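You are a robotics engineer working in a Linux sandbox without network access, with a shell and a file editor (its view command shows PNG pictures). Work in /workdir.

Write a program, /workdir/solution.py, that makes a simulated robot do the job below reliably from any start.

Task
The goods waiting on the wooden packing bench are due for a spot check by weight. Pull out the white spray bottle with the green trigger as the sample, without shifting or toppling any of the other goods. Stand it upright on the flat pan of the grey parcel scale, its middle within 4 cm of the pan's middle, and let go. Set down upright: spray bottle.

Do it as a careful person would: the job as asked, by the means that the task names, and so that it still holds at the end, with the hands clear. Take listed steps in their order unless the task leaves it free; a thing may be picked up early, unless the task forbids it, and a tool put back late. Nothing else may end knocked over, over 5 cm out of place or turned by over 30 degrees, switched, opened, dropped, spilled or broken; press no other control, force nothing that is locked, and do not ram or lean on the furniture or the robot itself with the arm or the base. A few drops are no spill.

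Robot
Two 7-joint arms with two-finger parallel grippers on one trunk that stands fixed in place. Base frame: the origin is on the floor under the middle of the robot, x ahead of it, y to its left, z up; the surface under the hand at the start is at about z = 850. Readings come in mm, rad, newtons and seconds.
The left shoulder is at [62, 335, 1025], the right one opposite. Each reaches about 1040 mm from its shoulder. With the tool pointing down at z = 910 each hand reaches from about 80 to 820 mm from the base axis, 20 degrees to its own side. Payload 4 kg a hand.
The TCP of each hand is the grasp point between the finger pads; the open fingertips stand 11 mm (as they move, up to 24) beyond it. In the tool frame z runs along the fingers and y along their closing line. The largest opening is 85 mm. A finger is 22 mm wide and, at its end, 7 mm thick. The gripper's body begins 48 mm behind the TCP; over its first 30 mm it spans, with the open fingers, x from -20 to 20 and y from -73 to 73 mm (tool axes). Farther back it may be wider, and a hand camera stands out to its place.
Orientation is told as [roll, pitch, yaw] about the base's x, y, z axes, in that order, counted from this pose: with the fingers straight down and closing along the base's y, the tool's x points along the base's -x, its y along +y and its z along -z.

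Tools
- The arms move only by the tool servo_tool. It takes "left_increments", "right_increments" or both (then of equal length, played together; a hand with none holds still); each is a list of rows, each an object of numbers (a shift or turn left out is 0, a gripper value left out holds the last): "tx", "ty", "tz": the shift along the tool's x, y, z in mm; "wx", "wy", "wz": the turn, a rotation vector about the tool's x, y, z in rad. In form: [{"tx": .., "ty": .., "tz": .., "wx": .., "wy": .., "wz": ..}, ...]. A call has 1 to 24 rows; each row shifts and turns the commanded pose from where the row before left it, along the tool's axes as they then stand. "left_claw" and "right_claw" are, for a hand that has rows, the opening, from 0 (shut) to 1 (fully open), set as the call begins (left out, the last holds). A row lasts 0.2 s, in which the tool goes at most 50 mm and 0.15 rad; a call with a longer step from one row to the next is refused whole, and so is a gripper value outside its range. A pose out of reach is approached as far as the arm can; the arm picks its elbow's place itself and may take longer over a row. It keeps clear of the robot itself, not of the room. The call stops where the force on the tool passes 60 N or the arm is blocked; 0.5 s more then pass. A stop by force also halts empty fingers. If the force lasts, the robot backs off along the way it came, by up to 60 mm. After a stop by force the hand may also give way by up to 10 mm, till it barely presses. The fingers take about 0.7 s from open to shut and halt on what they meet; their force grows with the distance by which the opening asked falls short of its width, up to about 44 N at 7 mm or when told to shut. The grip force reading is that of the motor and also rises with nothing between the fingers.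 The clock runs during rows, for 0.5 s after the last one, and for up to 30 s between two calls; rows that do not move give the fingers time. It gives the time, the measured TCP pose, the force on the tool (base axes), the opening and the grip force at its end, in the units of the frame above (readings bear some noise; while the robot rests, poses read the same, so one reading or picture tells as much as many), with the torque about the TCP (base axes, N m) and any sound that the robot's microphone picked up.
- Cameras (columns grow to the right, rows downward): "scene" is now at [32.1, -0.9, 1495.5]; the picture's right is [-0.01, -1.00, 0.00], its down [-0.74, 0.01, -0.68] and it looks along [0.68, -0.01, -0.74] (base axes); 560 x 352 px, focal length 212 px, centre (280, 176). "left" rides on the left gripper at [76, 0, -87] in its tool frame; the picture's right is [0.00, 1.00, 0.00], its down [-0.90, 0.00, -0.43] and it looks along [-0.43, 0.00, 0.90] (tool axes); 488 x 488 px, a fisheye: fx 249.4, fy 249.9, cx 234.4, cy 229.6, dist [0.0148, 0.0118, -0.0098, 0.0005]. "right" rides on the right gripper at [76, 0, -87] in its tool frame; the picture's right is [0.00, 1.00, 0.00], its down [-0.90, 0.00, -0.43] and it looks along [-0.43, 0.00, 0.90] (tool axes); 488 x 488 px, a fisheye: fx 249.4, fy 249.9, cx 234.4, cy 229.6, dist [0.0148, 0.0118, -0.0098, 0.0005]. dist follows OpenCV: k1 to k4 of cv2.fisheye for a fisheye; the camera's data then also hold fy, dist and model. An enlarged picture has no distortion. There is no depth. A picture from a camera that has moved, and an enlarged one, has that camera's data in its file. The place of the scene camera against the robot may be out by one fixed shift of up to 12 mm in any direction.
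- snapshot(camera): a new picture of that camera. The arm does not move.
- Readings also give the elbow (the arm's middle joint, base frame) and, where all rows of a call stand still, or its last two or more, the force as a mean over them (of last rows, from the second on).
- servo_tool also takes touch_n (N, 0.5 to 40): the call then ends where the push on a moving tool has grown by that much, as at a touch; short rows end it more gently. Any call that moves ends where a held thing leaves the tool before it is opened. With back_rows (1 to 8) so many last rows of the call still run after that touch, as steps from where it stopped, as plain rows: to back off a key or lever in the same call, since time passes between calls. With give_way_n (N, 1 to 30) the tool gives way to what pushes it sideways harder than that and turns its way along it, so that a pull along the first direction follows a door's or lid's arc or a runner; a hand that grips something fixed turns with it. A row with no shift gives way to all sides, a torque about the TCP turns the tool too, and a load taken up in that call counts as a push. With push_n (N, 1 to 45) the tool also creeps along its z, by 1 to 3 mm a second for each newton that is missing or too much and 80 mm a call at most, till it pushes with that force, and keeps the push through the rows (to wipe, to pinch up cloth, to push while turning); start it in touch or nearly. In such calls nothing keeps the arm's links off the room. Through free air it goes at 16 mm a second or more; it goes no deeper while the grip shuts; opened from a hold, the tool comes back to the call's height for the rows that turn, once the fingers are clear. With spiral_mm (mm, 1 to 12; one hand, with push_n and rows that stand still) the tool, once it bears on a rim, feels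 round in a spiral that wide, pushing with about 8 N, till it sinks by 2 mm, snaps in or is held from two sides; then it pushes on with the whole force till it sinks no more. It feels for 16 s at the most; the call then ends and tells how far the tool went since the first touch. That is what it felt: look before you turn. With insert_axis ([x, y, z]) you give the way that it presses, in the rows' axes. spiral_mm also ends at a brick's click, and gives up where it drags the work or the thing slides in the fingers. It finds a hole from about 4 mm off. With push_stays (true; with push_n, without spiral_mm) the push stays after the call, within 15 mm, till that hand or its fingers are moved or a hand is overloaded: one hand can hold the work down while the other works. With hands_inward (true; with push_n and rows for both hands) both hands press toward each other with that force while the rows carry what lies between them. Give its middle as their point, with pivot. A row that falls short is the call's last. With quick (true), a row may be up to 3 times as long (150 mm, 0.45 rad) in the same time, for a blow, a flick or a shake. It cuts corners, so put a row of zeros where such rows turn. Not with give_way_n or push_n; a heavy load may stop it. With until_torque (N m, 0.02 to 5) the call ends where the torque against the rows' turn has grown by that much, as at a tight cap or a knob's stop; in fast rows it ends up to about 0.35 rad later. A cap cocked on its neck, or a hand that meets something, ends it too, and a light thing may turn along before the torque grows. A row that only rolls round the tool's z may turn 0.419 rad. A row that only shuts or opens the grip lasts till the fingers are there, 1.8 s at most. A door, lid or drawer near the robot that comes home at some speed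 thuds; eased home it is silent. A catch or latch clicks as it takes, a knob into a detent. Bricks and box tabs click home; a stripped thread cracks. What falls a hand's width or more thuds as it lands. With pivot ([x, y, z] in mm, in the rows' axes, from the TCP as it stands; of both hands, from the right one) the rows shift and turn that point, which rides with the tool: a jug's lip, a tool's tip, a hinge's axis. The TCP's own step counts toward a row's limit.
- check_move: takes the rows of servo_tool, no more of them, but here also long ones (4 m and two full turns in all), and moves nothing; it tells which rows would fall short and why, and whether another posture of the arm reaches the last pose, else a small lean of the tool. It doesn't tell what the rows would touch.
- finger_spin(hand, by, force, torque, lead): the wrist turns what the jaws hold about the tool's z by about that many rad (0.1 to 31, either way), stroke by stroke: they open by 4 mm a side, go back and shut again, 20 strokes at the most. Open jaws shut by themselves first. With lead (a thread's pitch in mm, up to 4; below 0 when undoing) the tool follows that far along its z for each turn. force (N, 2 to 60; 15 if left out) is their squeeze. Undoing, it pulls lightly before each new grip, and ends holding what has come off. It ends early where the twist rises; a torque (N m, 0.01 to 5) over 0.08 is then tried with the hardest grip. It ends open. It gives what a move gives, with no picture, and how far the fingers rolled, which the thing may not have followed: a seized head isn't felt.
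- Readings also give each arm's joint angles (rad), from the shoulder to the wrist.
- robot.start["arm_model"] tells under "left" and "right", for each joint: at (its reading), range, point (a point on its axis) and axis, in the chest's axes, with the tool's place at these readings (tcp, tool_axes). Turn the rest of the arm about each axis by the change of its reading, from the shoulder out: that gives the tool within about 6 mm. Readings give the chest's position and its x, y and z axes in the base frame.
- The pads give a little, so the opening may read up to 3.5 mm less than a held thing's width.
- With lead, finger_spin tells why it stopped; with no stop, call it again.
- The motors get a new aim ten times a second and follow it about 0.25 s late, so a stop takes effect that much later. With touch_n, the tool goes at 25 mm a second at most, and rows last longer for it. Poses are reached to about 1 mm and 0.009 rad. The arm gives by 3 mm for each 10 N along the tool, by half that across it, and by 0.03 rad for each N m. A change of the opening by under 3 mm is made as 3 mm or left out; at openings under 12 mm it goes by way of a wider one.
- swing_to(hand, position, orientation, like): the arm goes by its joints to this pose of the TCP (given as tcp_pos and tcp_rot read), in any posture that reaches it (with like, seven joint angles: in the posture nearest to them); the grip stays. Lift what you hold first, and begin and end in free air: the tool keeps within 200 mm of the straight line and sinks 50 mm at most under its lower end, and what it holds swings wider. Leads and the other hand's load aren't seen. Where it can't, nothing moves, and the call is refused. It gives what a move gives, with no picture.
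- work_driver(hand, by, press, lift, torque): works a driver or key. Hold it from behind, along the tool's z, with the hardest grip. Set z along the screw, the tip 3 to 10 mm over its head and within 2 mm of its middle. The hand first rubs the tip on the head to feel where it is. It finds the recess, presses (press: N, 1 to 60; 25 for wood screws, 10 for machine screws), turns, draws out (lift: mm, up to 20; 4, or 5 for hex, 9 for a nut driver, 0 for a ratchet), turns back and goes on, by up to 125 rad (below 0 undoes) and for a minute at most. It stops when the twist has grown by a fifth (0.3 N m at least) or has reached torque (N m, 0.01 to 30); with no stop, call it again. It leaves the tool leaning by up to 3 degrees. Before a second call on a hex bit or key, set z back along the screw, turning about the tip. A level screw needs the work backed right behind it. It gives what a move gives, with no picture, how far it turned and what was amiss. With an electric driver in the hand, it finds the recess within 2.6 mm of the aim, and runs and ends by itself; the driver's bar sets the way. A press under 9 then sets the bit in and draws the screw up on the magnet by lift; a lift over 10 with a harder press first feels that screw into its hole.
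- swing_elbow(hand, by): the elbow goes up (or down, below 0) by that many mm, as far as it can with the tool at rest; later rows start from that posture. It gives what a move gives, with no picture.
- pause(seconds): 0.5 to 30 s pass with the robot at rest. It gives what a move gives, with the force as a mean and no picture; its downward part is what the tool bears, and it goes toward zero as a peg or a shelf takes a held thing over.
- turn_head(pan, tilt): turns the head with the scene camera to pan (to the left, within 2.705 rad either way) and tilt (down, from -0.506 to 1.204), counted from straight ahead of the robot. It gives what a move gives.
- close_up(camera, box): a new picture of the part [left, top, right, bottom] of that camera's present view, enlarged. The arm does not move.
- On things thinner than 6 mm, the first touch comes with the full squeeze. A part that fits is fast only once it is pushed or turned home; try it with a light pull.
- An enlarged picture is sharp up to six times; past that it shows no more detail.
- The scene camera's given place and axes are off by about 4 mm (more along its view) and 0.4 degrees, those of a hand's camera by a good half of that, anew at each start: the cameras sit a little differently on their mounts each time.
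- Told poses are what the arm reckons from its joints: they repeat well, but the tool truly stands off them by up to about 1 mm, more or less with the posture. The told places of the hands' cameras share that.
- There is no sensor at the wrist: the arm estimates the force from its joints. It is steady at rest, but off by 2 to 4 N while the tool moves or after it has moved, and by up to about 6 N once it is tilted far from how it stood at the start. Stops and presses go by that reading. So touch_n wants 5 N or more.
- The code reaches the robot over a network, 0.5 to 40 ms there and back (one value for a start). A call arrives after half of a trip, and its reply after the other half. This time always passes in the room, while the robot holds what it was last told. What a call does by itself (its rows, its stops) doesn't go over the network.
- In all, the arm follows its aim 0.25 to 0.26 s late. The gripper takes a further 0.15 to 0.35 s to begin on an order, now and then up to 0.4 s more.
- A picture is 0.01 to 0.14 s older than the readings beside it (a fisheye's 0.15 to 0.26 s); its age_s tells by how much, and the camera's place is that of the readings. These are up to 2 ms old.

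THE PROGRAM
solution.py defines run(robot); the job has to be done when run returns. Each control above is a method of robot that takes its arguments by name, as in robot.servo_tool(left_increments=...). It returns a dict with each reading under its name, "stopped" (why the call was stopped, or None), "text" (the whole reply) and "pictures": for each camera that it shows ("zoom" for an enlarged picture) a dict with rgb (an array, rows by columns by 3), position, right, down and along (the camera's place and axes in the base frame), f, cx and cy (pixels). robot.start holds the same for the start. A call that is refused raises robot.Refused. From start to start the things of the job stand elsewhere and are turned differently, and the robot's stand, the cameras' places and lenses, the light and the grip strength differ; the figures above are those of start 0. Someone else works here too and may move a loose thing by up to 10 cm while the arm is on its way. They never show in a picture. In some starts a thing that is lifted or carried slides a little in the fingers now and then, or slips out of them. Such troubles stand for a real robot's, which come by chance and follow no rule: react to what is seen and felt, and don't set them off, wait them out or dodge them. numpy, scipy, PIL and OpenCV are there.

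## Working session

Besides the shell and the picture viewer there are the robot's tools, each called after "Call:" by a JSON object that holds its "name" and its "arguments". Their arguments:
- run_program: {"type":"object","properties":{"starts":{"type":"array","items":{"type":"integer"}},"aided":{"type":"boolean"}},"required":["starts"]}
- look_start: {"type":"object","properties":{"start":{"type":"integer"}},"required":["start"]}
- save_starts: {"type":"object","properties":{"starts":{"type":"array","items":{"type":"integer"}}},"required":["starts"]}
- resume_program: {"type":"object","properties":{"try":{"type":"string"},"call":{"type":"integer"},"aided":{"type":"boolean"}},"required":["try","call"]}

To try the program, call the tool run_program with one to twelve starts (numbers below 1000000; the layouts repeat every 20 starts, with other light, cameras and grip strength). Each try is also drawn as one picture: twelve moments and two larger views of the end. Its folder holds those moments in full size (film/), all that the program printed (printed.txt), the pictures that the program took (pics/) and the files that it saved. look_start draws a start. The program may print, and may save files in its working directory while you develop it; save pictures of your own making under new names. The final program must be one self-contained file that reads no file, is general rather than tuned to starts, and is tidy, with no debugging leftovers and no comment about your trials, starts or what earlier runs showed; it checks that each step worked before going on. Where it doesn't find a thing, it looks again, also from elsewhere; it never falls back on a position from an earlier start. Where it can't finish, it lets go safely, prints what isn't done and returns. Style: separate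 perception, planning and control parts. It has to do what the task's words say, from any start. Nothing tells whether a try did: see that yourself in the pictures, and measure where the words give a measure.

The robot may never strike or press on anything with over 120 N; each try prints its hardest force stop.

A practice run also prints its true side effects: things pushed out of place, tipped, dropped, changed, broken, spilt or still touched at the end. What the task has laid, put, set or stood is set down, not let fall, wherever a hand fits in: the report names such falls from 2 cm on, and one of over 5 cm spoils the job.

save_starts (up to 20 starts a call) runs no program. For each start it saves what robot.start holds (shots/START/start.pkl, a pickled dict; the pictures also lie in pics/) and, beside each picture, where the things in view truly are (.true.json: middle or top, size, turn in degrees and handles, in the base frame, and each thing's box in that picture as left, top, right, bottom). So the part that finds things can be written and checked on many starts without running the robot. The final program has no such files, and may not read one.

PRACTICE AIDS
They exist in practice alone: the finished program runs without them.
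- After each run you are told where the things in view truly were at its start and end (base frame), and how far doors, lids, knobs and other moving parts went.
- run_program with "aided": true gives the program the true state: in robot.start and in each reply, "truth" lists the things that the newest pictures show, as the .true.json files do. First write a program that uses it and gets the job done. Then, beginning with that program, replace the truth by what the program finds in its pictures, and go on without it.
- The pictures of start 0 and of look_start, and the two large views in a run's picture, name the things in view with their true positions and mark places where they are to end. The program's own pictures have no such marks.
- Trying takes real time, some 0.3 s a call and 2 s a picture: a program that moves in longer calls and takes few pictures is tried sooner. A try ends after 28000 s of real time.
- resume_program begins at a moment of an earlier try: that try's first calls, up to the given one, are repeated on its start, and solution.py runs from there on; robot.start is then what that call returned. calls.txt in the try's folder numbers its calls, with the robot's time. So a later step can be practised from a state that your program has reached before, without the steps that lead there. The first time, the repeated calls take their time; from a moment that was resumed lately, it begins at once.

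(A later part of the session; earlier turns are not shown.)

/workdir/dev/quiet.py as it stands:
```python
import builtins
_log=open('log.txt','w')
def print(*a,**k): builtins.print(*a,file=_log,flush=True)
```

```bash
cd /workdir; for d in runs/006_*; do echo == $d; grep -E "MOVED|lost|^closed|## (lift|carry|down|end)" $d/log.txt | cut -c1-130; done
```

```text
== runs/006_start10
closed 27.3 22.1 [-0.3, -1.3, -0.3]
  ## lift 18.8 [439.0, 86.0, 1000.0] -51.0 0 [865.0, 1135.0] in hand [-95.91  -0.73  67.18]
  ## lift 21.2 [439.0, 84.0, 1120.0] -51.0 0 [985.0, 1255.0] in hand [-95.91  -0.36  67.19]
  ## carry 22.7 [498.0, 14.0, 1120.0] -49.0 0 [985.0, 1255.0] in hand [-96.2   -0.63  67.11]
  ## carry 24.8 [556.0, -55.0, 1122.0] -46.0 0 [987.0, 1257.0] in hand [-96.09  -0.08  66.75]
  ## carry 26.1 [613.0, -126.0, 1119.0] -44.0 0 [984.0, 1255.0] in hand [-96.66  -0.32  66.65]
  ## carry 27.6 [672.0, -197.0, 1120.0] -41.0 0 [985.0, 1255.0] in hand [-96.79  -0.53  66.45]
  ## down 30.1 [672.0, -198.0, 1090.0] -41.0 0 [955.0, 1225.0] in hand [-96.85   0.4   66.54]
  ## end 35.1 [672.0, -197.0, 1090.0] -41.0 0 [955.0, 1225.0] in hand [-96.48  -0.35 175.52]
  ## end 35.1 [672.0, -197.0, 1090.0] -41.0 0 [955.0, 1225.0] in hand [-96.48  -0.35 175.52]
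== runs/006_start11
closed 23.9 28.5 [2.6, 0.5, 2.5]
  ## lift 23.8 [417.0, 144.0, 997.0] 169.0 1 [862.0, 1133.0] in hand [-92.27   0.22  73.02]
  ## lift 26.3 [420.0, 143.0, 1121.0] 168.0 0 [986.0, 1256.0] in hand [-93.07   0.03  74.38]
  ## carry 27.9 [496.0, 58.0, 1119.0] 162.0 0 [984.0, 1254.0] in hand [-92.98   0.01  74.29]
  ## carry 29.6 [573.0, -31.0, 1118.0] 155.0 1 [983.0, 1254.0] in hand [-93.24   0.46  74.03]
  ## carry 31.9 [650.0, -116.0, 1120.0] 148.0 0 [985.0, 1256.0] in hand [-93.31   0.57  74.38]
  ## carry 33.5 [729.0, -203.0, 1118.0] 141.0 0 [983.0, 1253.0] in hand [-92.33  -0.22  73.72]
  ## down 35.8 [727.0, -202.0, 1090.0] 141.0 0 [955.0, 1225.0] in hand [-92.59   0.47  74.62]
  ## end 41.1 [727.0, -203.0, 1090.0] 141.0 0 [955.0, 1225.0] in hand [-91.57   0.07 182.9 ]
  ## end 41.1 [727.0, -203.0, 1090.0] 141.0 0 [955.0, 1225.0] in hand [-91.57   0.07 182.9 ]
== runs/006_start12
closed 25.2 31.0 [1.2, 0.7, 0.5]
  ## lift 25.8 [306.0, 232.0, 1000.0] -3.0 1 [865.0, 1136.0] in hand [-84.6   -0.09  82.14]
  ## lift 28.1 [308.0, 233.0, 1121.0] -3.0 1 [985.0, 1256.0] in hand [-83.77   0.43  81.97]
  ## carry 29.7 [399.0, 151.0, 1119.0] -5.0 0 [984.0, 1254.0] in hand [-84.47  -0.3   82.14]
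  ## carry 31.2 [484.0, 67.0, 1119.0] -7.0 2 [982.0, 1255.0] in hand [-88.06  -1.    79.93]
  ## carry 32.9 [576.0, -14.0, 1119.0] -8.0 2 [982.0, 1256.0] in hand [-88.    -0.73  79.6 ]
  ## carry 35.2 [666.0, -97.0, 1118.0] -10.0 2 [981.0, 1255.0] in hand [-89.52  -1.17  79.77]
  ## down 37.4 [666.0, -96.0, 1091.0] -10.0 2 [954.0, 1228.0] in hand [-89.16  -0.86  79.54]
  ## end 42.4 [661.0, -95.0, 1090.0] -11.0 0 [955.0, 1225.0] in hand [-92.92  -1.33 186.41]
  ## end 42.4 [661.0, -95.0, 1090.0] -11.0 0 [955.0, 1225.0] in hand [-92.92  -1.33 186.41]
== runs/006_start13
closed 24.3 36.8 [0.8, -1.6, 0.3]
  ## lift 25.0 [437.0, 128.0, 995.0] 39.0 0 [859.0, 1130.0] in hand [-83.59  -0.11  83.85]
  ## lift 27.3 [436.0, 128.0, 1124.0] 39.0 0 [989.0, 1259.0] in hand [-83.84  -0.    83.46]
  ## carry 28.9 [508.0, 46.0, 1119.0] 39.0 0 [984.0, 1254.0] in hand [-84.1    0.02  83.91]
  ## carry 30.4 [580.0, -37.0, 1118.0] 38.0 0 [983.0, 1253.0] in hand [-84.37  -0.23  83.79]
  ## carry 32.0 [650.0, -118.0, 1120.0] 37.0 0 [984.0, 1255.0] in hand [-83.94  -0.64  83.65]
  ## carry 33.5 [722.0, -202.0, 1119.0] 37.0 0 [984.0, 1254.0] in hand [-84.14  -0.34  84.01]
  ## down 35.9 [722.0, -203.0, 1090.0] 37.0 0 [955.0, 1225.0] in hand [-84.37  -0.27  83.64]
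  ## end 40.4 [722.0, -203.0, 1090.0] 36.0 0 [955.0, 1225.0] in hand [-85.71  -0.   192.86]
  ## end 40.4 [722.0, -203.0, 1090.0] 36.0 0 [955.0, 1225.0] in hand [-85.71  -0.   192.86]
== runs/006_start15
closed 24.0 44.4 [0.4, -0.6, -0.2]
  ## lift 19.2 [415.0, 241.0, 999.0] -95.0 0 [864.0, 1134.0] in hand [-91.86  -0.08  73.8 ]
  ## lift 21.7 [416.0, 243.0, 1121.0] -95.0 0 [986.0, 1256.0] in hand [-91.54   0.56  73.8 ]
  ## carry 23.2 [493.0, 157.0, 1120.0] -99.0 0 [984.0, 1255.0] in hand [-91.01   0.15  73.78]
  ## carry 24.9 [571.0, 73.0, 1120.0] -103.0 0 [985.0, 1255.0] in hand [-91.65  -0.04  73.84]
  ## carry 26.6 [649.0, -11.0, 1120.0] -107.0 0 [984.0, 1255.0] in hand [-91.62   0.88  72.99]
  ## carry 28.3 [727.0, -97.0, 1121.0] -111.0 0 [986.0, 1256.0] in hand [-92.04   0.45  73.2 ]
  ## down 30.7 [727.0, -97.0, 1090.0] -111.0 0 [955.0, 1225.0] in hand [-91.7    0.64  73.87]
  ## end 34.9 [727.0, -96.0, 1090.0] -111.0 0 [955.0, 1225.0] in hand [-92.92  -0.65 182.49]
  ## end 34.9 [727.0, -96.0, 1090.0] -111.0 0 [955.0, 1225.0] in hand [-92.92  -0.65 182.49]
== runs/006_start2
closed 24.0 33.7 [-0.6, -2.3, 0.3]
  ## lift 21.6 [221.0, 168.0, 1000.0] 80.0 0 [865.0, 1135.0] in hand [-68.11  -0.14  96.73]
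  ## lift 23.8 [221.0, 170.0, 1120.0] 80.0 0 [985.0, 1255.0] in hand [-67.7   -0.66  97.01]
  ## carry 25.6 [321.0, 89.0, 1119.0] 70.0 0 [984.0, 1255.0] in hand [-68.08  -0.32  97.36]
  ## carry 27.4 [422.0, 9.0, 1121.0] 62.0 0 [985.0, 1256.0] in hand [-67.64  -1.15  96.44]
  ## carry 29.2 [522.0, -70.0, 1115.0] 52.0 1 [979.0, 1250.0] in hand [-69.83  -0.43 100.17]
  ## carry 31.0 [623.0, -152.0, 1115.0] 43.0 0 [980.0, 1251.0] in hand [-70.68  -0.51 100.79]
  ## down 33.1 [623.0, -152.0, 1090.0] 43.0 0 [955.0, 1225.0] in hand [-70.06   0.17 100.86]
  ## end 37.4 [624.0, -151.0, 1090.0] 43.0 0 [955.0, 1225.0] in hand [-69.41  -0.55 211.11]
  ## end 37.4 [624.0, -151.0, 1090.0] 43.0 0 [955.0, 1225.0] in hand [-69.41  -0.55 211.11]
```

Call:
{"name": "run_program", "arguments": {"starts": [14,16,17,18,19,22,23,27,32,41], "aided": true}}

```text
start 14: the program ran to its end; ended at 35 s after 22 calls; force stops 0; side effects: spray bottle was let fall 3 cm into its place; picture: runs/007_start14/film.png
truly, at the start (base frame, mm): spray bottle middle [425.0, 66.0, 985.0], turned 172.0 degrees; parcel scale pan top [675.0, -200.0, 955.0], turned -90.0 degrees; spray bottle trigger middle [462.0, 61.0, 1075.0], turned to -0.0 degrees (shut 0.0, open 20.0); parcel scale tare button middle [456.0, -260.0, 914.0], slid to -0.0 (shut 0.0, open 2.0); glue stick middle [340.0, -10.0, 898.0], turned -90.0 degrees; label roll middle [340.0, 280.0, 902.0], turned -90.0 degrees; packing tape roll middle [340.0, -130.0, 874.0], turned -90.0 degrees; print key middle [622.0, 175.0, 951.0], slid to -0.0 (shut 0.0, open 2.0); pick-up card middle [380.0, -470.0, 850.0], turned -86.0 degrees; rubber stamp middle [540.0, -450.0, 889.0], turned -82.0 degrees; printer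 power key middle [622.0, 285.0, 951.0], slid to -0.0 (shut 0.0, open 2.0); parcel scale middle [655.0, -200.0, 1060.0], turned -90.0 degrees
truly, at the end (base frame, mm): spray bottle middle [423.0, 62.0, 985.0], turned 172.0 degrees; parcel scale pan top [675.0, -200.0, 955.0], turned -90.0 degrees; glue stick middle [340.0, -10.0, 898.0], turned -90.0 degrees; print key middle [622.0, 175.0, 951.0], slid to -0.0 (shut 0.0, open 2.0); label roll middle [340.0, 280.0, 902.0], turned -90.0 degrees; packing tape roll middle [340.0, -130.0, 874.0], turned -90.0 degrees; printer power key middle [622.0, 285.0, 951.0], slid to -0.0 (shut 0.0, open 2.0); unlabelled parcel middle [370.0, 432.0, 885.0], turned -90.0 degrees; printer lid middle [721.0, 230.0, 958.0], turned to -0.0 degrees (shut 0.0, open 100.0); label printer middle [656.0, 230.0, 900.0], turned -90.0 degrees; parcel scale tare button middle [456.0, -260.0, 914.0], slid to -0.0 (shut 0.0, open 2.0); sponge middle [520.0, 550.0, 866.0]
truly, parts that move: spray bottle trigger turns from 0 (shut) to 20 (open) degrees: -0 at the start, -0 to -0 on the way, -0 at the end; parcel scale tare button slides from 0 (shut) to 2 (open) mm: -0 at the start, -0 to -0 on the way, -0 at the end; print key slides from 0 (shut) to 2 (open) mm: -0 at the start, -0 to -0 on the way, -0 at the end; printer power key slides from 0 (shut) to 2 (open) mm: -0 at the start, -0 to -0 on the way, -0 at the end; printer lid turns from 0 (shut) to 100 (open) degrees: -0 at the start, -0 to -0 on the way, -0 at the end

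start 16: the program ran to its end; ended at 26 s after 20 calls; force stops 0; side effects: spray bottle was let fall 3 cm into its place; picture: runs/007_start16/film.png
truly, at the start (base frame, mm): spray bottle middle [363.0, 244.0, 985.0], turned 49.0 degrees; parcel scale pan top [675.0, -100.0, 955.0], turned -90.0 degrees; spray bottle trigger middle [340.0, 216.0, 1075.0], turned to -0.0 degrees (shut 0.0, open 20.0); parcel scale tare button middle [456.0, -160.0, 914.0], slid to -0.0 (shut 0.0, open 2.0); glue stick middle [340.0, 90.0, 898.0], turned -90.0 degrees; packing tape roll middle [340.0, -30.0, 874.0], turned -90.0 degrees; label roll middle [340.0, 380.0, 902.0], turned -90.0 degrees; print key middle [622.0, 275.0, 951.0], slid to -0.0 (shut 0.0, open 2.0); parcel scale middle [655.0, -100.0, 1060.0], turned -90.0 degrees; printer power key middle [622.0, 385.0, 951.0], slid to -0.0 (shut 0.0, open 2.0)
truly, at the end (base frame, mm): spray bottle middle [367.0, 247.0, 985.0], turned 50.0 degrees; parcel scale pan top [675.0, -100.0, 955.0], turned -90.0 degrees; spray bottle trigger middle [343.0, 219.0, 1075.0], turned to -0.0 degrees (shut 0.0, open 20.0); label roll middle [340.0, 380.0, 902.0], turned -90.0 degrees; glue stick middle [340.0, 90.0, 898.0], turned -90.0 degrees; print key middle [622.0, 275.0, 951.0], slid to -0.0 (shut 0.0, open 2.0); printer power key middle [622.0, 385.0, 951.0], slid to -0.0 (shut 0.0, open 2.0); unlabelled parcel middle [370.0, 532.0, 885.0], turned -90.0 degrees; packing tape roll middle [340.0, -30.0, 874.0], turned -90.0 degrees; label printer middle [656.0, 330.0, 900.0], turned -90.0 degrees; printer lid middle [721.0, 330.0, 958.0], turned to -0.0 degrees (shut 0.0, open 100.0)
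truly, parts that move: spray bottle trigger turns from 0 (shut) to 20 (open) degrees: -0 at the start, -0 to -0 on the way, -0 at the end; parcel scale tare button slides from 0 (shut) to 2 (open) mm: -0 at the start, -0 to -0 on the way, -0 at the end; print key slides from 0 (shut) to 2 (open) mm: -0 at the start, -0 to -0 on the way, -0 at the end; printer power key slides from 0 (shut) to 2 (open) mm: -0 at the start, -0 to -0 on the way, -0 at the end; printer lid turns from 0 (shut) to 100 (open) degrees: -0 at the start, -0 to -0 on the way, -0 at the end

start 17: the program ran to its end; ended at 40 s after 32 calls; force stops 0; side effects: none; picture: runs/007_start17/film.png
truly, at the start (base frame, mm): spray bottle middle [298.0, 177.0, 985.0], turned 51.0 degrees; parcel scale pan top [675.0, -100.0, 955.0], turned -90.0 degrees; spray bottle trigger middle [276.0, 148.0, 1075.0], turned to -0.0 degrees (shut 0.0, open 20.0); parcel scale tare button middle [456.0, -160.0, 914.0], slid to -0.0 (shut 0.0, open 2.0); glue stick middle [340.0, 90.0, 898.0], turned -90.0 degrees; packing tape roll middle [340.0, -30.0, 874.0], turned -90.0 degrees; label roll middle [340.0, 380.0, 902.0], turned -90.0 degrees; print key middle [622.0, 275.0, 951.0], slid to -0.0 (shut 0.0, open 2.0); parcel scale middle [655.0, -100.0, 1060.0], turned -90.0 degrees; printer power key middle [622.0, 385.0, 951.0], slid to -0.0 (shut 0.0, open 2.0); pick-up card middle [380.0, -370.0, 850.0], turned -86.0 degrees; rubber stamp middle [540.0, -350.0, 889.0], turned -82.0 degrees
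truly, at the end (base frame, mm): spray bottle middle [674.0, -102.0, 1090.0], turned 21.0 degrees; spray bottle trigger middle [640.0, -115.0, 1180.0], turned to -0.0 degrees (shut 0.0, open 20.0); parcel scale middle [655.0, -100.0, 1060.0], turned -90.0 degrees; unlabelled parcel middle [370.0, 532.0, 885.0], turned -90.0 degrees; label roll middle [340.0, 380.0, 902.0], turned -90.0 degrees; parcel scale tare button middle [456.0, -160.0, 914.0], slid to -0.0 (shut 0.0, open 2.0); printer power key middle [622.0, 385.0, 951.0], slid to -0.0 (shut 0.0, open 2.0)
truly, parts that move: spray bottle trigger turns from 0 (shut) to 20 (open) degrees: -0 at the start, -0 to -0 on the way, -0 at the end; parcel scale tare button slides from 0 (shut) to 2 (open) mm: -0 at the start, -0 to -0 on the way, -0 at the end; print key slides from 0 (shut) to 2 (open) mm: -0 at the start, -0 to -0 on the way, -0 at the end; printer power key slides from 0 (shut) to 2 (open) mm: -0 at the start, -0 to -0 on the way, -0 at the end; ink pad lid turns from 0 (shut) to 170 (open) degrees: 170 at the start, 170 to 170 on the way, 170 at the end

start 18: the program ran to its end; ended at 37 s after 31 calls; force stops 0; side effects: none; picture: runs/007_start18/film.png
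truly, at the start (base frame, mm): spray bottle middle [234.0, 116.0, 985.0], turned -122.0 degrees; parcel scale pan top [625.0, -200.0, 955.0], turned -90.0 degrees; spray bottle trigger middle [253.0, 147.0, 1075.0], turned to -0.0 degrees (shut 0.0, open 20.0); parcel scale tare button middle [406.0, -260.0, 914.0], slid to -0.0 (shut 0.0, open 2.0); packing tape roll middle [290.0, -130.0, 874.0], turned -90.0 degrees; print key middle [572.0, 175.0, 951.0], slid to -0.0 (shut 0.0, open 2.0); label roll middle [290.0, 280.0, 902.0], turned -90.0 degrees; glue stick middle [290.0, -10.0, 898.0], turned -90.0 degrees; printer power key middle [572.0, 285.0, 951.0], slid to -0.0 (shut 0.0, open 2.0); parcel scale middle [605.0, -200.0, 1060.0], turned -90.0 degrees; printer lid middle [671.0, 230.0, 958.0], turned to -0.0 degrees (shut 0.0, open 100.0); label printer middle [606.0, 230.0, 900.0], turned -90.0 degrees; unlabelled parcel middle [320.0, 432.0, 885.0], turned -90.0 degrees
truly, at the end (base frame, mm): spray bottle middle [628.0, -205.0, 1090.0], turned -68.0 degrees; parcel scale pan top [625.0, -200.0, 955.0], turned -90.0 degrees; spray bottle trigger middle [615.0, -171.0, 1180.0], turned to -0.0 degrees (shut 0.0, open 20.0); parcel scale middle [605.0, -200.0, 1060.0], turned -90.0 degrees; parcel scale tare button middle [406.0, -260.0, 914.0], slid to -0.0 (shut 0.0, open 2.0); rubber stamp middle [490.0, -450.0, 889.0], turned -82.0 degrees; label printer plug middle [846.0, 170.0, 1050.0], turned -90.0 degrees; pick-up card middle [330.0, -470.0, 850.0], turned -86.0 degrees; marker pen middle [430.0, -620.0, 859.0], turned -10.0 degrees
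truly, parts that move: spray bottle trigger turns from 0 (shut) to 20 (open) degrees: -0 at the start, -0 to -0 on the way, -0 at the end; parcel scale tare button slides from 0 (shut) to 2 (open) mm: -0 at the start, -0 to -0 on the way, -0 at the end; print key slides from 0 (shut) to 2 (open) mm: -0 at the start, -0 to -0 on the way, -0 at the end; printer power key slides from 0 (shut) to 2 (open) mm: -0 at the start, -0 to -0 on the way, -0 at the end; printer lid turns from 0 (shut) to 100 (open) degrees: -0 at the start, -0 to -0 on the way, -0 at the end

start 19: the program ran to its end; ended at 40 s after 31 calls; force stops 0; side effects: none; picture: runs/007_start19/film.png
truly, at the start (base frame, mm): spray bottle middle [268.0, 176.0, 985.0], turned 153.0 degrees; parcel scale pan top [625.0, -200.0, 955.0], turned -90.0 degrees; spray bottle trigger middle [301.0, 159.0, 1075.0], turned to -0.0 degrees (shut 0.0, open 20.0); parcel scale tare button middle [406.0, -260.0, 914.0], slid to -0.0 (shut 0.0, open 2.0); packing tape roll middle [290.0, -130.0, 874.0], turned -90.0 degrees; glue stick middle [290.0, -10.0, 898.0], turned -90.0 degrees; print key middle [572.0, 175.0, 951.0], slid to -0.0 (shut 0.0, open 2.0); label roll middle [290.0, 280.0, 902.0], turned -90.0 degrees; printer power key middle [572.0, 285.0, 951.0], slid to -0.0 (shut 0.0, open 2.0); parcel scale middle [605.0, -200.0, 1060.0], turned -90.0 degrees; printer lid middle [671.0, 230.0, 958.0], turned to -0.0 degrees (shut 0.0, open 100.0); label printer middle [606.0, 230.0, 900.0], turned -90.0 degrees
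truly, at the end (base frame, mm): spray bottle middle [631.0, -203.0, 1090.0], turned 136.0 degrees; spray bottle trigger middle [657.0, -228.0, 1180.0], turned to -0.0 degrees (shut 0.0, open 20.0); parcel scale middle [605.0, -200.0, 1060.0], turned -90.0 degrees; rubber stamp middle [490.0, -450.0, 889.0], turned -82.0 degrees; parcel scale tare button middle [406.0, -260.0, 914.0], slid to -0.0 (shut 0.0, open 2.0); pick-up card middle [330.0, -470.0, 850.0], turned -86.0 degrees; marker pen middle [430.0, -620.0, 859.0], turned -10.0 degrees
truly, parts that move: spray bottle trigger turns from 0 (shut) to 20 (open) degrees: -0 at the start, -0 to -0 on the way, -0 at the end; parcel scale tare button slides from 0 (shut) to 2 (open) mm: -0 at the start, -0 to -0 on the way, -0 at the end; print key slides from 0 (shut) to 2 (open) mm: -0 at the start, -0 to -0 on the way, -0 at the end; printer power key slides from 0 (shut) to 2 (open) mm: -0 at the start, -0 to -0 on the way, -0 at the end; printer lid turns from 0 (shut) to 100 (open) degrees: -0 at the start, -0 to -0 on the way, -0 at the end

start 22: the program ran to its end; ended at 38 s after 31 calls; force stops 0; side effects: none; picture: runs/007_start22/film.png
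truly, at the start (base frame, mm): spray bottle middle [221.0, 168.0, 985.0], turned 80.0 degrees; parcel scale pan top [625.0, -150.0, 955.0], turned -90.0 degrees; spray bottle trigger middle [214.0, 132.0, 1075.0], turned to -0.0 degrees (shut 0.0, open 20.0); parcel scale tare button middle [406.0, -210.0, 914.0], slid to -0.0 (shut 0.0, open 2.0); label roll middle [290.0, 330.0, 902.0], turned -90.0 degrees; packing tape roll middle [290.0, -80.0, 874.0], turned -90.0 degrees; glue stick middle [290.0, 40.0, 898.0], turned -90.0 degrees; print key middle [572.0, 225.0, 951.0], slid to -0.0 (shut 0.0, open 2.0); printer power key middle [572.0, 335.0, 951.0], slid to -0.0 (shut 0.0, open 2.0); parcel scale middle [605.0, -150.0, 1060.0], turned -90.0 degrees; label printer middle [606.0, 280.0, 900.0], turned -90.0 degrees; printer lid middle [671.0, 280.0, 958.0], turned to -0.0 degrees (shut 0.0, open 100.0); unlabelled parcel middle [320.0, 482.0, 885.0], turned -90.0 degrees; rubber stamp middle [490.0, -400.0, 889.0], turned -82.0 degrees; pick-up card middle [330.0, -420.0, 850.0], turned -86.0 degrees
truly, at the end (base frame, mm): spray bottle middle [621.0, -153.0, 1090.0], turned 43.0 degrees; parcel scale pan top [625.0, -150.0, 955.0], turned -90.0 degrees; spray bottle trigger middle [594.0, -178.0, 1180.0], turned to -0.0 degrees (shut 0.0, open 20.0); parcel scale middle [605.0, -150.0, 1060.0], turned -90.0 degrees; unlabelled parcel middle [320.0, 482.0, 885.0], turned -90.0 degrees; parcel scale tare button middle [406.0, -210.0, 914.0], slid to -0.0 (shut 0.0, open 2.0); printer power key middle [572.0, 335.0, 951.0], slid to -0.0 (shut 0.0, open 2.0); label roll middle [290.0, 330.0, 902.0], turned -90.0 degrees; sponge middle [470.0, 600.0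, 866.0]
truly, parts that move: spray bottle trigger turns from 0 (shut) to 20 (open) degrees: -0 at the start, -0 to -0 on the way, -0 at the end; parcel scale tare button slides from 0 (shut) to 2 (open) mm: -0 at the start, -0 to -0 on the way, -0 at the end; print key slides from 0 (shut) to 2 (open) mm: -0 at the start, -0 to -0 on the way, -0 at the end; printer power key slides from 0 (shut) to 2 (open) mm: -0 at the start, -0 to -0 on the way, -0 at the end; printer lid turns from 0 (shut) to 100 (open) degrees: -0 at the start, -0 to -0 on the way, -0 at the end; ink pad lid turns from 0 (shut) to 170 (open) degrees: 170 at the start, 170 to 170 on the way, 170 at the end

start 23: the program ran to its end; ended at 38 s after 31 calls; force stops 0; side effects: none; picture: runs/007_start23/film.png
truly, at the start (base frame, mm): spray bottle middle [511.0, 168.0, 985.0], turned -29.0 degrees; parcel scale pan top [725.0, -100.0, 955.0], turned -90.0 degrees; spray bottle trigger middle [479.0, 186.0, 1075.0], turned to -0.0 degrees (shut 0.0, open 20.0); parcel scale tare button middle [506.0, -160.0, 914.0], slid to -0.0 (shut 0.0, open 2.0); glue stick middle [390.0, 90.0, 898.0], turned -90.0 degrees; packing tape roll middle [390.0, -30.0, 874.0], turned -90.0 degrees; label roll middle [390.0, 380.0, 902.0], turned -90.0 degrees; print key middle [672.0, 275.0, 951.0], slid to -0.0 (shut 0.0, open 2.0); pick-up card middle [430.0, -370.0, 850.0], turned -86.0 degrees
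truly, at the end (base frame, mm): spray bottle middle [721.0, -99.0, 1090.0], turned -34.0 degrees; spray bottle trigger middle [691.0, -79.0, 1180.0], turned to -0.0 degrees (shut 0.0, open 20.0); parcel scale middle [705.0, -100.0, 1060.0], turned -90.0 degrees; parcel scale tare button middle [506.0, -160.0, 914.0], slid to -0.0 (shut 0.0, open 2.0); marker pen middle [530.0, -520.0, 859.0], turned -10.0 degrees
truly, parts that move: spray bottle trigger turns from 0 (shut) to 20 (open) degrees: -0 at the start, -0 to -0 on the way, -0 at the end; parcel scale tare button slides from 0 (shut) to 2 (open) mm: -0 at the start, -0 to -0 on the way, -0 at the end; print key slides from 0 (shut) to 2 (open) mm: -0 at the start, -0 to -0 on the way, -0 at the end; printer power key slides from 0 (shut) to 2 (open) mm: -0 at the start, -0 to -0 on the way, -0 at the end; printer lid turns from 0 (shut) to 100 (open) degrees: -0 at the start, -0 to -0 on the way, -0 at the end; ink pad lid turns from 0 (shut) to 170 (open) degrees: 170 at the start, 170 to 170 on the way, 170 at the end

start 27: the program ran to its end; ended at 23 s after 18 calls; force stops 0; side effects: spray tipped; spray on the floor; picture: runs/007_start27/film.png
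truly, at the start (base frame, mm): spray bottle middle [320.0, 201.0, 985.0], turned -98.0 degrees; parcel scale pan top [675.0, -150.0, 955.0], turned -90.0 degrees; spray bottle trigger middle [325.0, 238.0, 1075.0], turned to -0.0 degrees (shut 0.0, open 20.0); parcel scale tare button middle [456.0, -210.0, 914.0], slid to -0.0 (shut 0.0, open 2.0); packing tape roll middle [340.0, -80.0, 874.0], turned -90.0 degrees; glue stick middle [340.0, 40.0, 898.0], turned -90.0 degrees; label roll middle [340.0, 330.0, 902.0], turned -90.0 degrees; print key middle [622.0, 225.0, 951.0], slid to -0.0 (shut 0.0, open 2.0); printer power key middle [622.0, 335.0, 951.0], slid to -0.0 (shut 0.0, open 2.0); parcel scale middle [655.0, -150.0, 1060.0], turned -90.0 degrees; unlabelled parcel middle [370.0, 482.0, 885.0], turned -90.0 degrees
truly, at the end (base frame, mm): spray bottle middle [192.0, 26.0, 884.0], turned -6.0 degrees; parcel scale pan top [675.0, -150.0, 955.0], turned -90.0 degrees; label roll middle [340.0, 330.0, 902.0], turned -90.0 degrees; glue stick middle [340.0, 40.0, 898.0], turned -90.0 degrees; unlabelled parcel middle [370.0, 482.0, 885.0], turned -90.0 degrees; print key middle [622.0, 225.0, 951.0], slid to -0.0 (shut 0.0, open 2.0); printer power key middle [622.0, 335.0, 951.0], slid to -0.0 (shut 0.0, open 2.0); sponge middle [520.0, 600.0, 866.0]
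truly, parts that move: spray bottle trigger turns from 0 (shut) to 20 (open) degrees: -0 at the start, -0 to -0 on the way, -0 at the end; parcel scale tare button slides from 0 (shut) to 2 (open) mm: -0 at the start, -0 to -0 on the way, -0 at the end; print key slides from 0 (shut) to 2 (open) mm: -0 at the start, -0 to -0 on the way, -0 at the end; printer power key slides from 0 (shut) to 2 (open) mm: -0 at the start, -0 to -0 on the way, -0 at the end; printer lid turns from 0 (shut) to 100 (open) degrees: -0 at the start, -0 to -0 on the way, -0 at the end

start 32: the program ran to its end; ended at 49 s after 35 calls; force stops 0; side effects: none; picture: runs/007_start32/film.png
truly, at the start (base frame, mm): spray bottle middle [308.0, 233.0, 985.0], turned -4.0 degrees; parcel scale pan top [675.0, -100.0, 955.0], turned -90.0 degrees; spray bottle trigger middle [271.0, 235.0, 1075.0], turned to -0.0 degrees (shut 0.0, open 20.0); label roll middle [340.0, 380.0, 902.0], turned -90.0 degrees; parcel scale tare button middle [456.0, -160.0, 914.0], slid to -0.0 (shut 0.0, open 2.0); print key middle [622.0, 275.0, 951.0], slid to -0.0 (shut 0.0, open 2.0); glue stick middle [340.0, 90.0, 898.0], turned -90.0 degrees; packing tape roll middle [340.0, -30.0, 874.0], turned -90.0 degrees; printer power key middle [622.0, 385.0, 951.0], slid to -0.0 (shut 0.0, open 2.0); unlabelled parcel middle [370.0, 532.0, 885.0], turned -90.0 degrees; label printer middle [656.0, 330.0, 900.0], turned -90.0 degrees; printer lid middle [721.0, 330.0, 958.0], turned to -0.0 degrees (shut 0.0, open 100.0); parcel scale middle [655.0, -100.0, 1060.0], turned -90.0 degrees
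truly, at the end (base frame, mm): spray bottle middle [670.0, -98.0, 1090.0], turned -10.0 degrees; spray bottle trigger middle [634.0, -92.0, 1180.0], turned to -0.0 degrees (shut 0.0, open 20.0); parcel scale middle [655.0, -100.0, 1060.0], turned -90.0 degrees; parcel scale tare button middle [456.0, -160.0, 914.0], slid to -0.0 (shut 0.0, open 2.0); marker pen middle [480.0, -520.0, 859.0], turned -10.0 degrees; pick-up card middle [380.0, -370.0, 850.0], turned -86.0 degrees
truly, parts that move: spray bottle trigger turns from 0 (shut) to 20 (open) degrees: -0 at the start, -0 to -0 on the way, -0 at the end; parcel scale tare button slides from 0 (shut) to 2 (open) mm: -0 at the start, -0 to -0 on the way, -0 at the end; print key slides from 0 (shut) to 2 (open) mm: -0 at the start, -0 to -0 on the way, -0 at the end; printer power key slides from 0 (shut) to 2 (open) mm: -0 at the start, -0 to -0 on the way, -0 at the end; printer lid turns from 0 (shut) to 100 (open) degrees: -0 at the start, -0 to -0 on the way, -0 at the end; ink pad lid turns from 0 (shut) to 170 (open) degrees: 170 at the start, 170 to 170 on the way, 170 at the end

start 41: the program ran to its end; ended at 42 s after 33 calls; force stops 0; side effects: none; picture: runs/007_start41/film.png
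truly, at the start (base frame, mm): spray bottle middle [567.0, 96.0, 985.0], turned 175.0 degrees; parcel scale pan top [675.0, -200.0, 955.0], turned -90.0 degrees; parcel scale tare button middle [456.0, -260.0, 914.0], slid to -0.0 (shut 0.0, open 2.0); packing tape roll middle [340.0, -130.0, 874.0], turned -90.0 degrees; glue stick middle [340.0, -10.0, 898.0], turned -90.0 degrees; label roll middle [340.0, 280.0, 902.0], turned -90.0 degrees; print key middle [622.0, 175.0, 951.0], slid to -0.0 (shut 0.0, open 2.0); printer power key middle [622.0, 285.0, 951.0], slid to -0.0 (shut 0.0, open 2.0); parcel scale middle [655.0, -200.0, 1060.0], turned -90.0 degrees; pick-up card middle [380.0, -470.0, 850.0], turned -86.0 degrees
truly, at the end (base frame, mm): spray bottle middle [677.0, -200.0, 1090.0], turned 167.0 degrees; parcel scale middle [655.0, -200.0, 1060.0], turned -90.0 degrees; unlabelled parcel middle [370.0, 432.0, 885.0], turned -90.0 degrees; parcel scale tare button middle [456.0, -260.0, 914.0], slid to -0.0 (shut 0.0, open 2.0); sponge middle [520.0, 550.0, 866.0]; label roll middle [340.0, 280.0, 902.0], turned -90.0 degrees
truly, parts that move: parcel scale tare button slides from 0 (shut) to 2 (open) mm: -0 at the start, -0 to -0 on the way, -0 at the end; print key slides from 0 (shut) to 2 (open) mm: -0 at the start, -0 to -0 on the way, -0 at the end; printer power key slides from 0 (shut) to 2 (open) mm: -0 at the start, -0 to -0 on the way, -0 at the end; printer lid turns from 0 (shut) to 100 (open) degrees: -0 at the start, -0 to -0 on the way, -0 at the end; ink pad lid turns from 0 (shut) to 170 (open) degrees: 170 at the start, 170 to 170 on the way, 170 at the end
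```

```bash
cd /workdir; for d in runs/007_*; do echo == $d; grep -E "MOVED|lost|^closed|## (lift|down)" $d/log.txt | cut -c1-130; done
```

```text
== runs/007_start14
closed 23.9 32.1 [0.8, 1.7, -2.0]
  ## lift 33.3 [425.0, 66.0, 997.0] 172.0 0 [862.0, 1132.0] in hand [-62.47   0.23 100.89]
  ## lift 34.7 [423.0, 63.0, 985.0] 172.0 0 [850.0, 1120.0] in hand [-110.16    3.59  167.11]
  ## lost 34.7 [423.0, 62.0, 985.0] 172.0 0 [850.0, 1120.0] in hand [-110.04    4.58  167.19]
== runs/007_start16
closed 24.0 23.2 [1.2, -2.6, -0.6]
  ## lift 24.8 [364.0, 245.0, 997.0] 49.0 0 [862.0, 1132.0] in hand [-67.43   0.29  97.08]
  ## lift 26.0 [367.0, 247.0, 985.0] 50.0 0 [850.0, 1120.0] in hand [-108.46    2.53  160.16]
  ## lost 26.0 [367.0, 247.0, 985.0] 50.0 0 [850.0, 1120.0] in hand [-108.46    2.53  160.16]
== runs/007_start17
closed 24.0 20.9 [0.2, 0.5, -1.3]
  ## lift 24.9 [301.0, 178.0, 995.0] 51.0 0 [860.0, 1130.0] in hand [-67.38   1.29  98.21]
  ## lift 27.4 [300.0, 178.0, 1124.0] 51.0 1 [988.0, 1260.0] in hand [-66.54   0.55  98.19]
  ## down 36.0 [673.0, -102.0, 1090.0] 21.0 0 [955.0, 1225.0] in hand [-66.56   1.07  98.77]
== runs/007_start18
closed 24.0 29.4 [3.3, -0.7, 6.4]
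  ## lift 21.1 [228.0, 108.0, 995.0] -122.0 0 [860.0, 1130.0] in hand [-103.86    0.05   58.65]
  ## lift 23.5 [230.0, 108.0, 1119.0] -122.0 0 [983.0, 1254.0] in hand [-103.42    0.2    58.64]
  ## down 31.9 [627.0, -205.0, 1090.0] -68.0 0 [955.0, 1225.0] in hand [-104.28    0.45   57.96]
== runs/007_start19
closed 24.1 24.9 [3.1, 1.4, -0.4]
  ## lift 22.2 [268.0, 177.0, 997.0] 153.0 0 [862.0, 1133.0] in hand [-79.16  -1.23  88.52]
  ## lift 24.6 [270.0, 176.0, 1121.0] 153.0 1 [985.0, 1257.0] in hand [-78.1   -0.5   89.65]
  ## down 35.0 [629.0, -202.0, 1090.0] 137.0 1 [955.0, 1226.0] in hand [-77.97  -0.4   90.28]
== runs/007_start22
closed 24.0 41.9 [0.9, -0.8, 2.7]
  ## lift 21.5 [222.0, 167.0, 995.0] 80.0 1 [860.0, 1131.0] in hand [-69.22   0.01  96.56]
  ## lift 23.9 [220.0, 169.0, 1123.0] 80.0 1 [988.0, 1259.0] in hand [-69.62  -0.43  96.88]
  ## down 33.4 [622.0, -153.0, 1090.0] 43.0 1 [955.0, 1226.0] in hand [-69.17   0.09  96.72]
== runs/007_start23
closed 24.8 34.0 [0.6, -0.7, 1.8]
  ## lift 21.2 [509.0, 167.0, 997.0] -30.0 1 [862.0, 1132.0] in hand [-83.26   1.38  82.36]
  ## lift 23.7 [510.0, 167.0, 1124.0] -29.0 1 [988.0, 1260.0] in hand [-84.2    1.16  82.54]
  ## down 32.7 [721.0, -98.0, 1090.0] -34.0 0 [955.0, 1225.0] in hand [-84.17   0.33  82.7 ]
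== runs/007_start27
closed 24.0 35.4 [1.2, -2.4, 3.0]
  ## lift 20.7 [318.0, 200.0, 985.0] -98.0 1 [850.0, 1120.0] in hand [-74.43  -1.12 112.24]
  ## lift 22.9 [196.0, 27.0, 889.0] -6.0 119 [774.0, 1005.0] in hand [-350.32  -98.63  181.03]
  ## lost 22.9 [192.0, 26.0, 884.0] -6.0 123 [765.0, 1004.0] in hand [-354.45 -102.45  184.25]
== runs/007_start32
closed 25.2 38.5 [-0.5, 2.9, 1.7]
  ## lift 32.1 [307.0, 233.0, 1000.0] -4.0 0 [865.0, 1135.0] in hand [-84.19  -0.57  82.4 ]
  ## lift 34.5 [308.0, 233.0, 1120.0] -4.0 0 [985.0, 1255.0] in hand [-84.12  -0.36  81.9 ]
  ## down 44.1 [670.0, -98.0, 1090.0] -10.0 0 [955.0, 1225.0] in hand [-84.36  -0.46  81.96]
== runs/007_start41
closed 24.0 32.7 [-0.4, -1.0, 2.6]
  ## lift 27.0 [566.0, 96.0, 999.0] 175.0 0 [864.0, 1134.0] in hand [-79.66  -0.18  87.79]
  ## lift 29.5 [568.0, 96.0, 1120.0] 175.0 0 [985.0, 1255.0] in hand [-78.67  -0.06  88.22]
  ## down 37.2 [677.0, -200.0, 1090.0] 167.0 0 [955.0, 1225.0] in hand [-78.88  -0.71  88.11]
```

```bash
cd /workdir; for s in 14 16 27; do echo == $s; grep -A8 -E "^closed" runs/007_start$s/log.txt | cut -c1-420; grep -E "PLAN" runs/007_start$s/log.txt | cut -c1-120; tail -22 runs/007_start$s/log.txt | grep -vE "^(left|right)_(tcp|ft|joint|elbow)|chest|head"; done
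```

```text
== 14
closed 23.9 32.1 [0.8, 1.7, -2.0]
  ## closed 32.5 [425.0, 66.0, 985.0] 172.0 0 [850.0, 1120.0] in hand [-63.64  -0.29  99.99]
go right [ 419.   67. 1118.] [418.9, 67.4, 1115.5] None [0.841, 0.41, -0.492, 1.344, 0.805, 1.4, -1.562] [0.4, 1.2, -10.4] [-0.22, -0.19, -0.16] 23.9 33.3
  ## lift 33.3 [425.0, 66.0, 997.0] 172.0 0 [862.0, 1132.0] in hand [-62.47   0.23 100.89]
t: 33.3 []
go right [ 419.   67. 1238.] [418.9, 67.2, 1185.1] stopped in row 5 (right hand): the held thing left the tool; the commanded pose is now the measured one [0.864, 0.398, -0.489, 1.136, 0.784, 1.564, -1.422] [0.6, 2.4, 0.0] [-0.28, -0.04, -0.3] 0.0 34.7
  ## lift 34.7 [423.0, 63.0, 985.0] 172.0 0 [850.0, 1120.0] in hand [-110.16    3.59  167.11]
t: 34.7 []
  ## lost 34.7 [423.0, 62.0, 985.0] 172.0 0 [850.0, 1120.0] in hand [-110.04    4.58  167.19]
PLAN {'score': np.float64(1.4423636692138238), 'hand': 'right', 'name': ('H', 0, 35), 'q': array([ 0.97,  0.37, -0.52,  
t: 34.7
left_opening: 85.3
left_finger_force: 0.0
right_opening: 0.0
right_finger_force: 25.5
right joints allow a turn about the tool's z of: [1.745, -4.712]
stopped in row 5 (right hand): the held thing left the tool; the commanded pose is now the measured one
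== 16
closed 24.0 23.2 [1.2, -2.6, -0.6]
  ## closed 24.1 [363.0, 245.0, 985.0] 49.0 0 [850.0, 1120.0] in hand [-68.09   0.15  96.86]
go right [ 364.  245. 1118.] [364.0, 244.7, 1115.2] None [0.99, 0.426, -0.278, 1.288, 0.403, 0.89, -0.524] [1.4, -3.0, -8.5] [0.16, 0.38, 0.32] 24.0 24.8
  ## lift 24.8 [364.0, 245.0, 997.0] 49.0 0 [862.0, 1132.0] in hand [-67.43   0.29  97.08]
t: 24.8 []
go right [ 364.  245. 1238.] [363.3, 244.9, 1178.4] stopped in row 5 (right hand): the held thing left the tool; the commanded pose is now the measured one [0.995, 0.417, -0.295, 1.105, 0.374, 1.07, -0.461] [2.1, -0.7, 0.3] [-0.1, 0.28, 0.2] 0.0 26.0
  ## lift 26.0 [367.0, 247.0, 985.0] 50.0 0 [850.0, 1120.0] in hand [-108.46    2.53  160.16]
t: 26.0 []
  ## lost 26.0 [367.0, 247.0, 985.0] 50.0 0 [850.0, 1120.0] in hand [-108.46    2.53  160.16]
PLAN {'score': np.float64(1.8257500002243718), 'hand': 'right', 'name': ('H', 180, 35), 'q': array([ 0.99,  0.27, -0.31,
t: 26.0
left_opening: 85.2
left_finger_force: 0.2
right_opening: 0.0
right_finger_force: 16.6
right joints allow a turn about the tool's z of: [2.793, -3.84]
stopped in row 5 (right hand): the held thing left the tool; the commanded pose is now the measured one
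== 27
closed 24.0 35.4 [1.2, -2.4, 3.0]
  ## closed 19.8 [320.0, 201.0, 985.0] -98.0 0 [850.0, 1120.0] in hand [-63.46   0.06 100.7 ]
go right [ 319.  195. 1118.] [318.6, 195.5, 1119.6] None [0.824, 0.276, -0.204, 1.489, -0.255, 0.829, 0.545] [-0.7, -1.6, 3.1] [-0.09, -0.17, 0.06] 24.0 20.7
  ## lift 20.7 [318.0, 200.0, 985.0] -98.0 1 [850.0, 1120.0] in hand [-74.43  -1.12 112.24]
t: 20.7 []
go right [ 319.  195. 1238.] [319.7, 195.1, 1237.8] stopped in row 8 (right hand): the held thing left the tool; the commanded pose is now the measured one [0.85, 0.283, -0.192, 1.094, -0.192, 1.211, 0.428] [0.8, -0.3, 0.7] [-0.23, 0.0, 0.19] 0.0 22.9
  ## lift 22.9 [196.0, 27.0, 889.0] -6.0 119 [774.0, 1005.0] in hand [-350.32  -98.63  181.03]
t: 22.9 []
  ## lost 22.9 [192.0, 26.0, 884.0] -6.0 123 [765.0, 1004.0] in hand [-354.45 -102.45  184.25]
PLAN {'score': np.float64(1.8103739085637893), 'hand': 'right', 'name': ('H', 0, 35), 'q': array([ 0.77,  0.13, -0.15,  
left_opening: 85.2
left_finger_force: 0.0
right_opening: 0.0
right_finger_force: 20.2
right joints allow a turn about the tool's z of: [3.665, -2.793]
heard: thud
stopped in row 8 (right hand): the held thing left the tool; the commanded pose is now the measured one
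```

View /workdir/runs/007_start27/film.png

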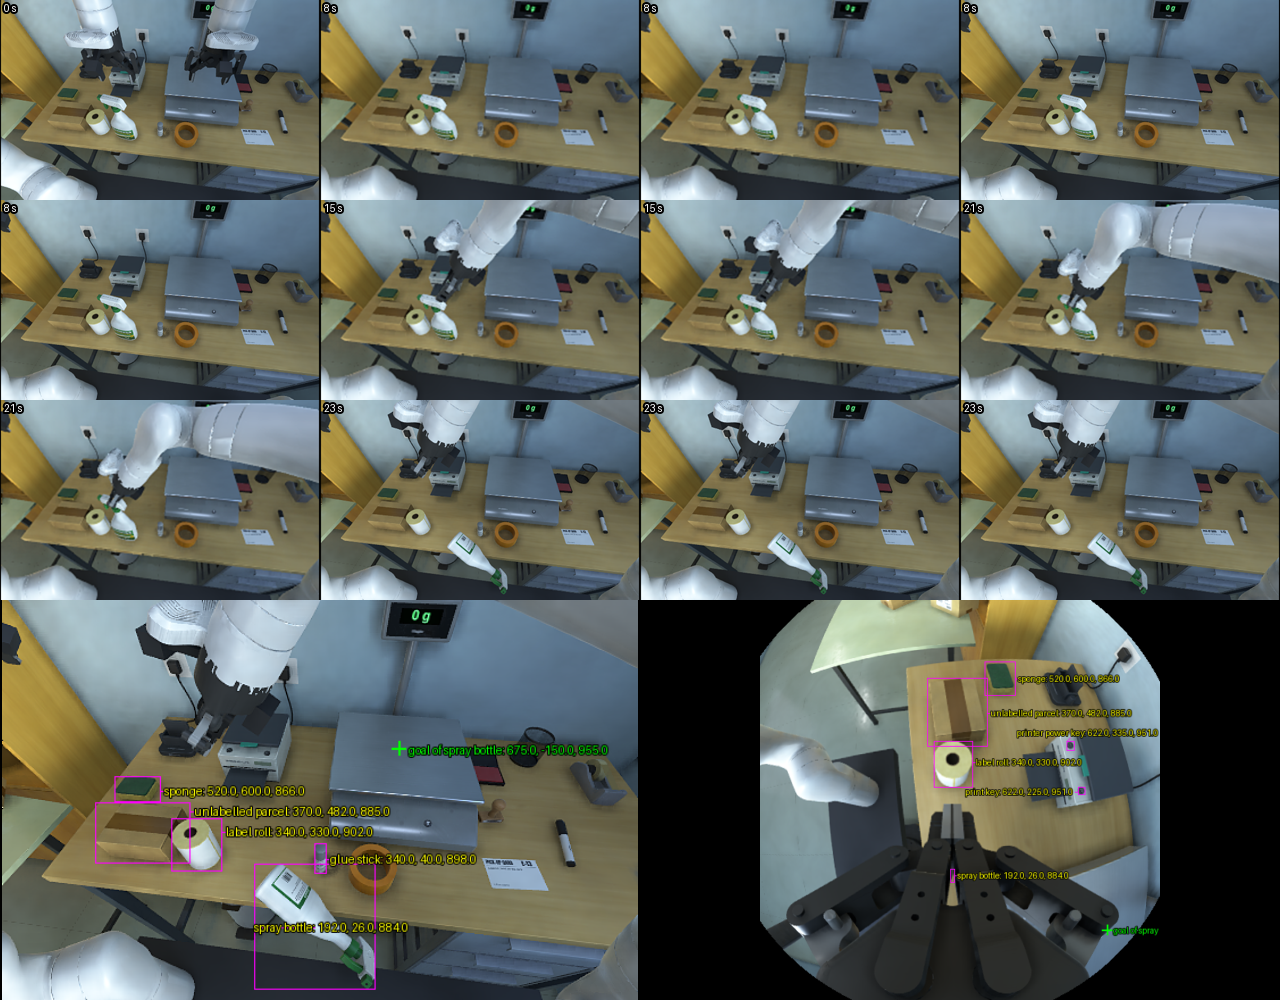

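```bash
cd /workdir; (cat dev/quiet.py dev/base.py dev/kin.py dev/plan0.py dev/run0.py; echo "KIND='N'") > solution.py
```

```text
(no output)
```

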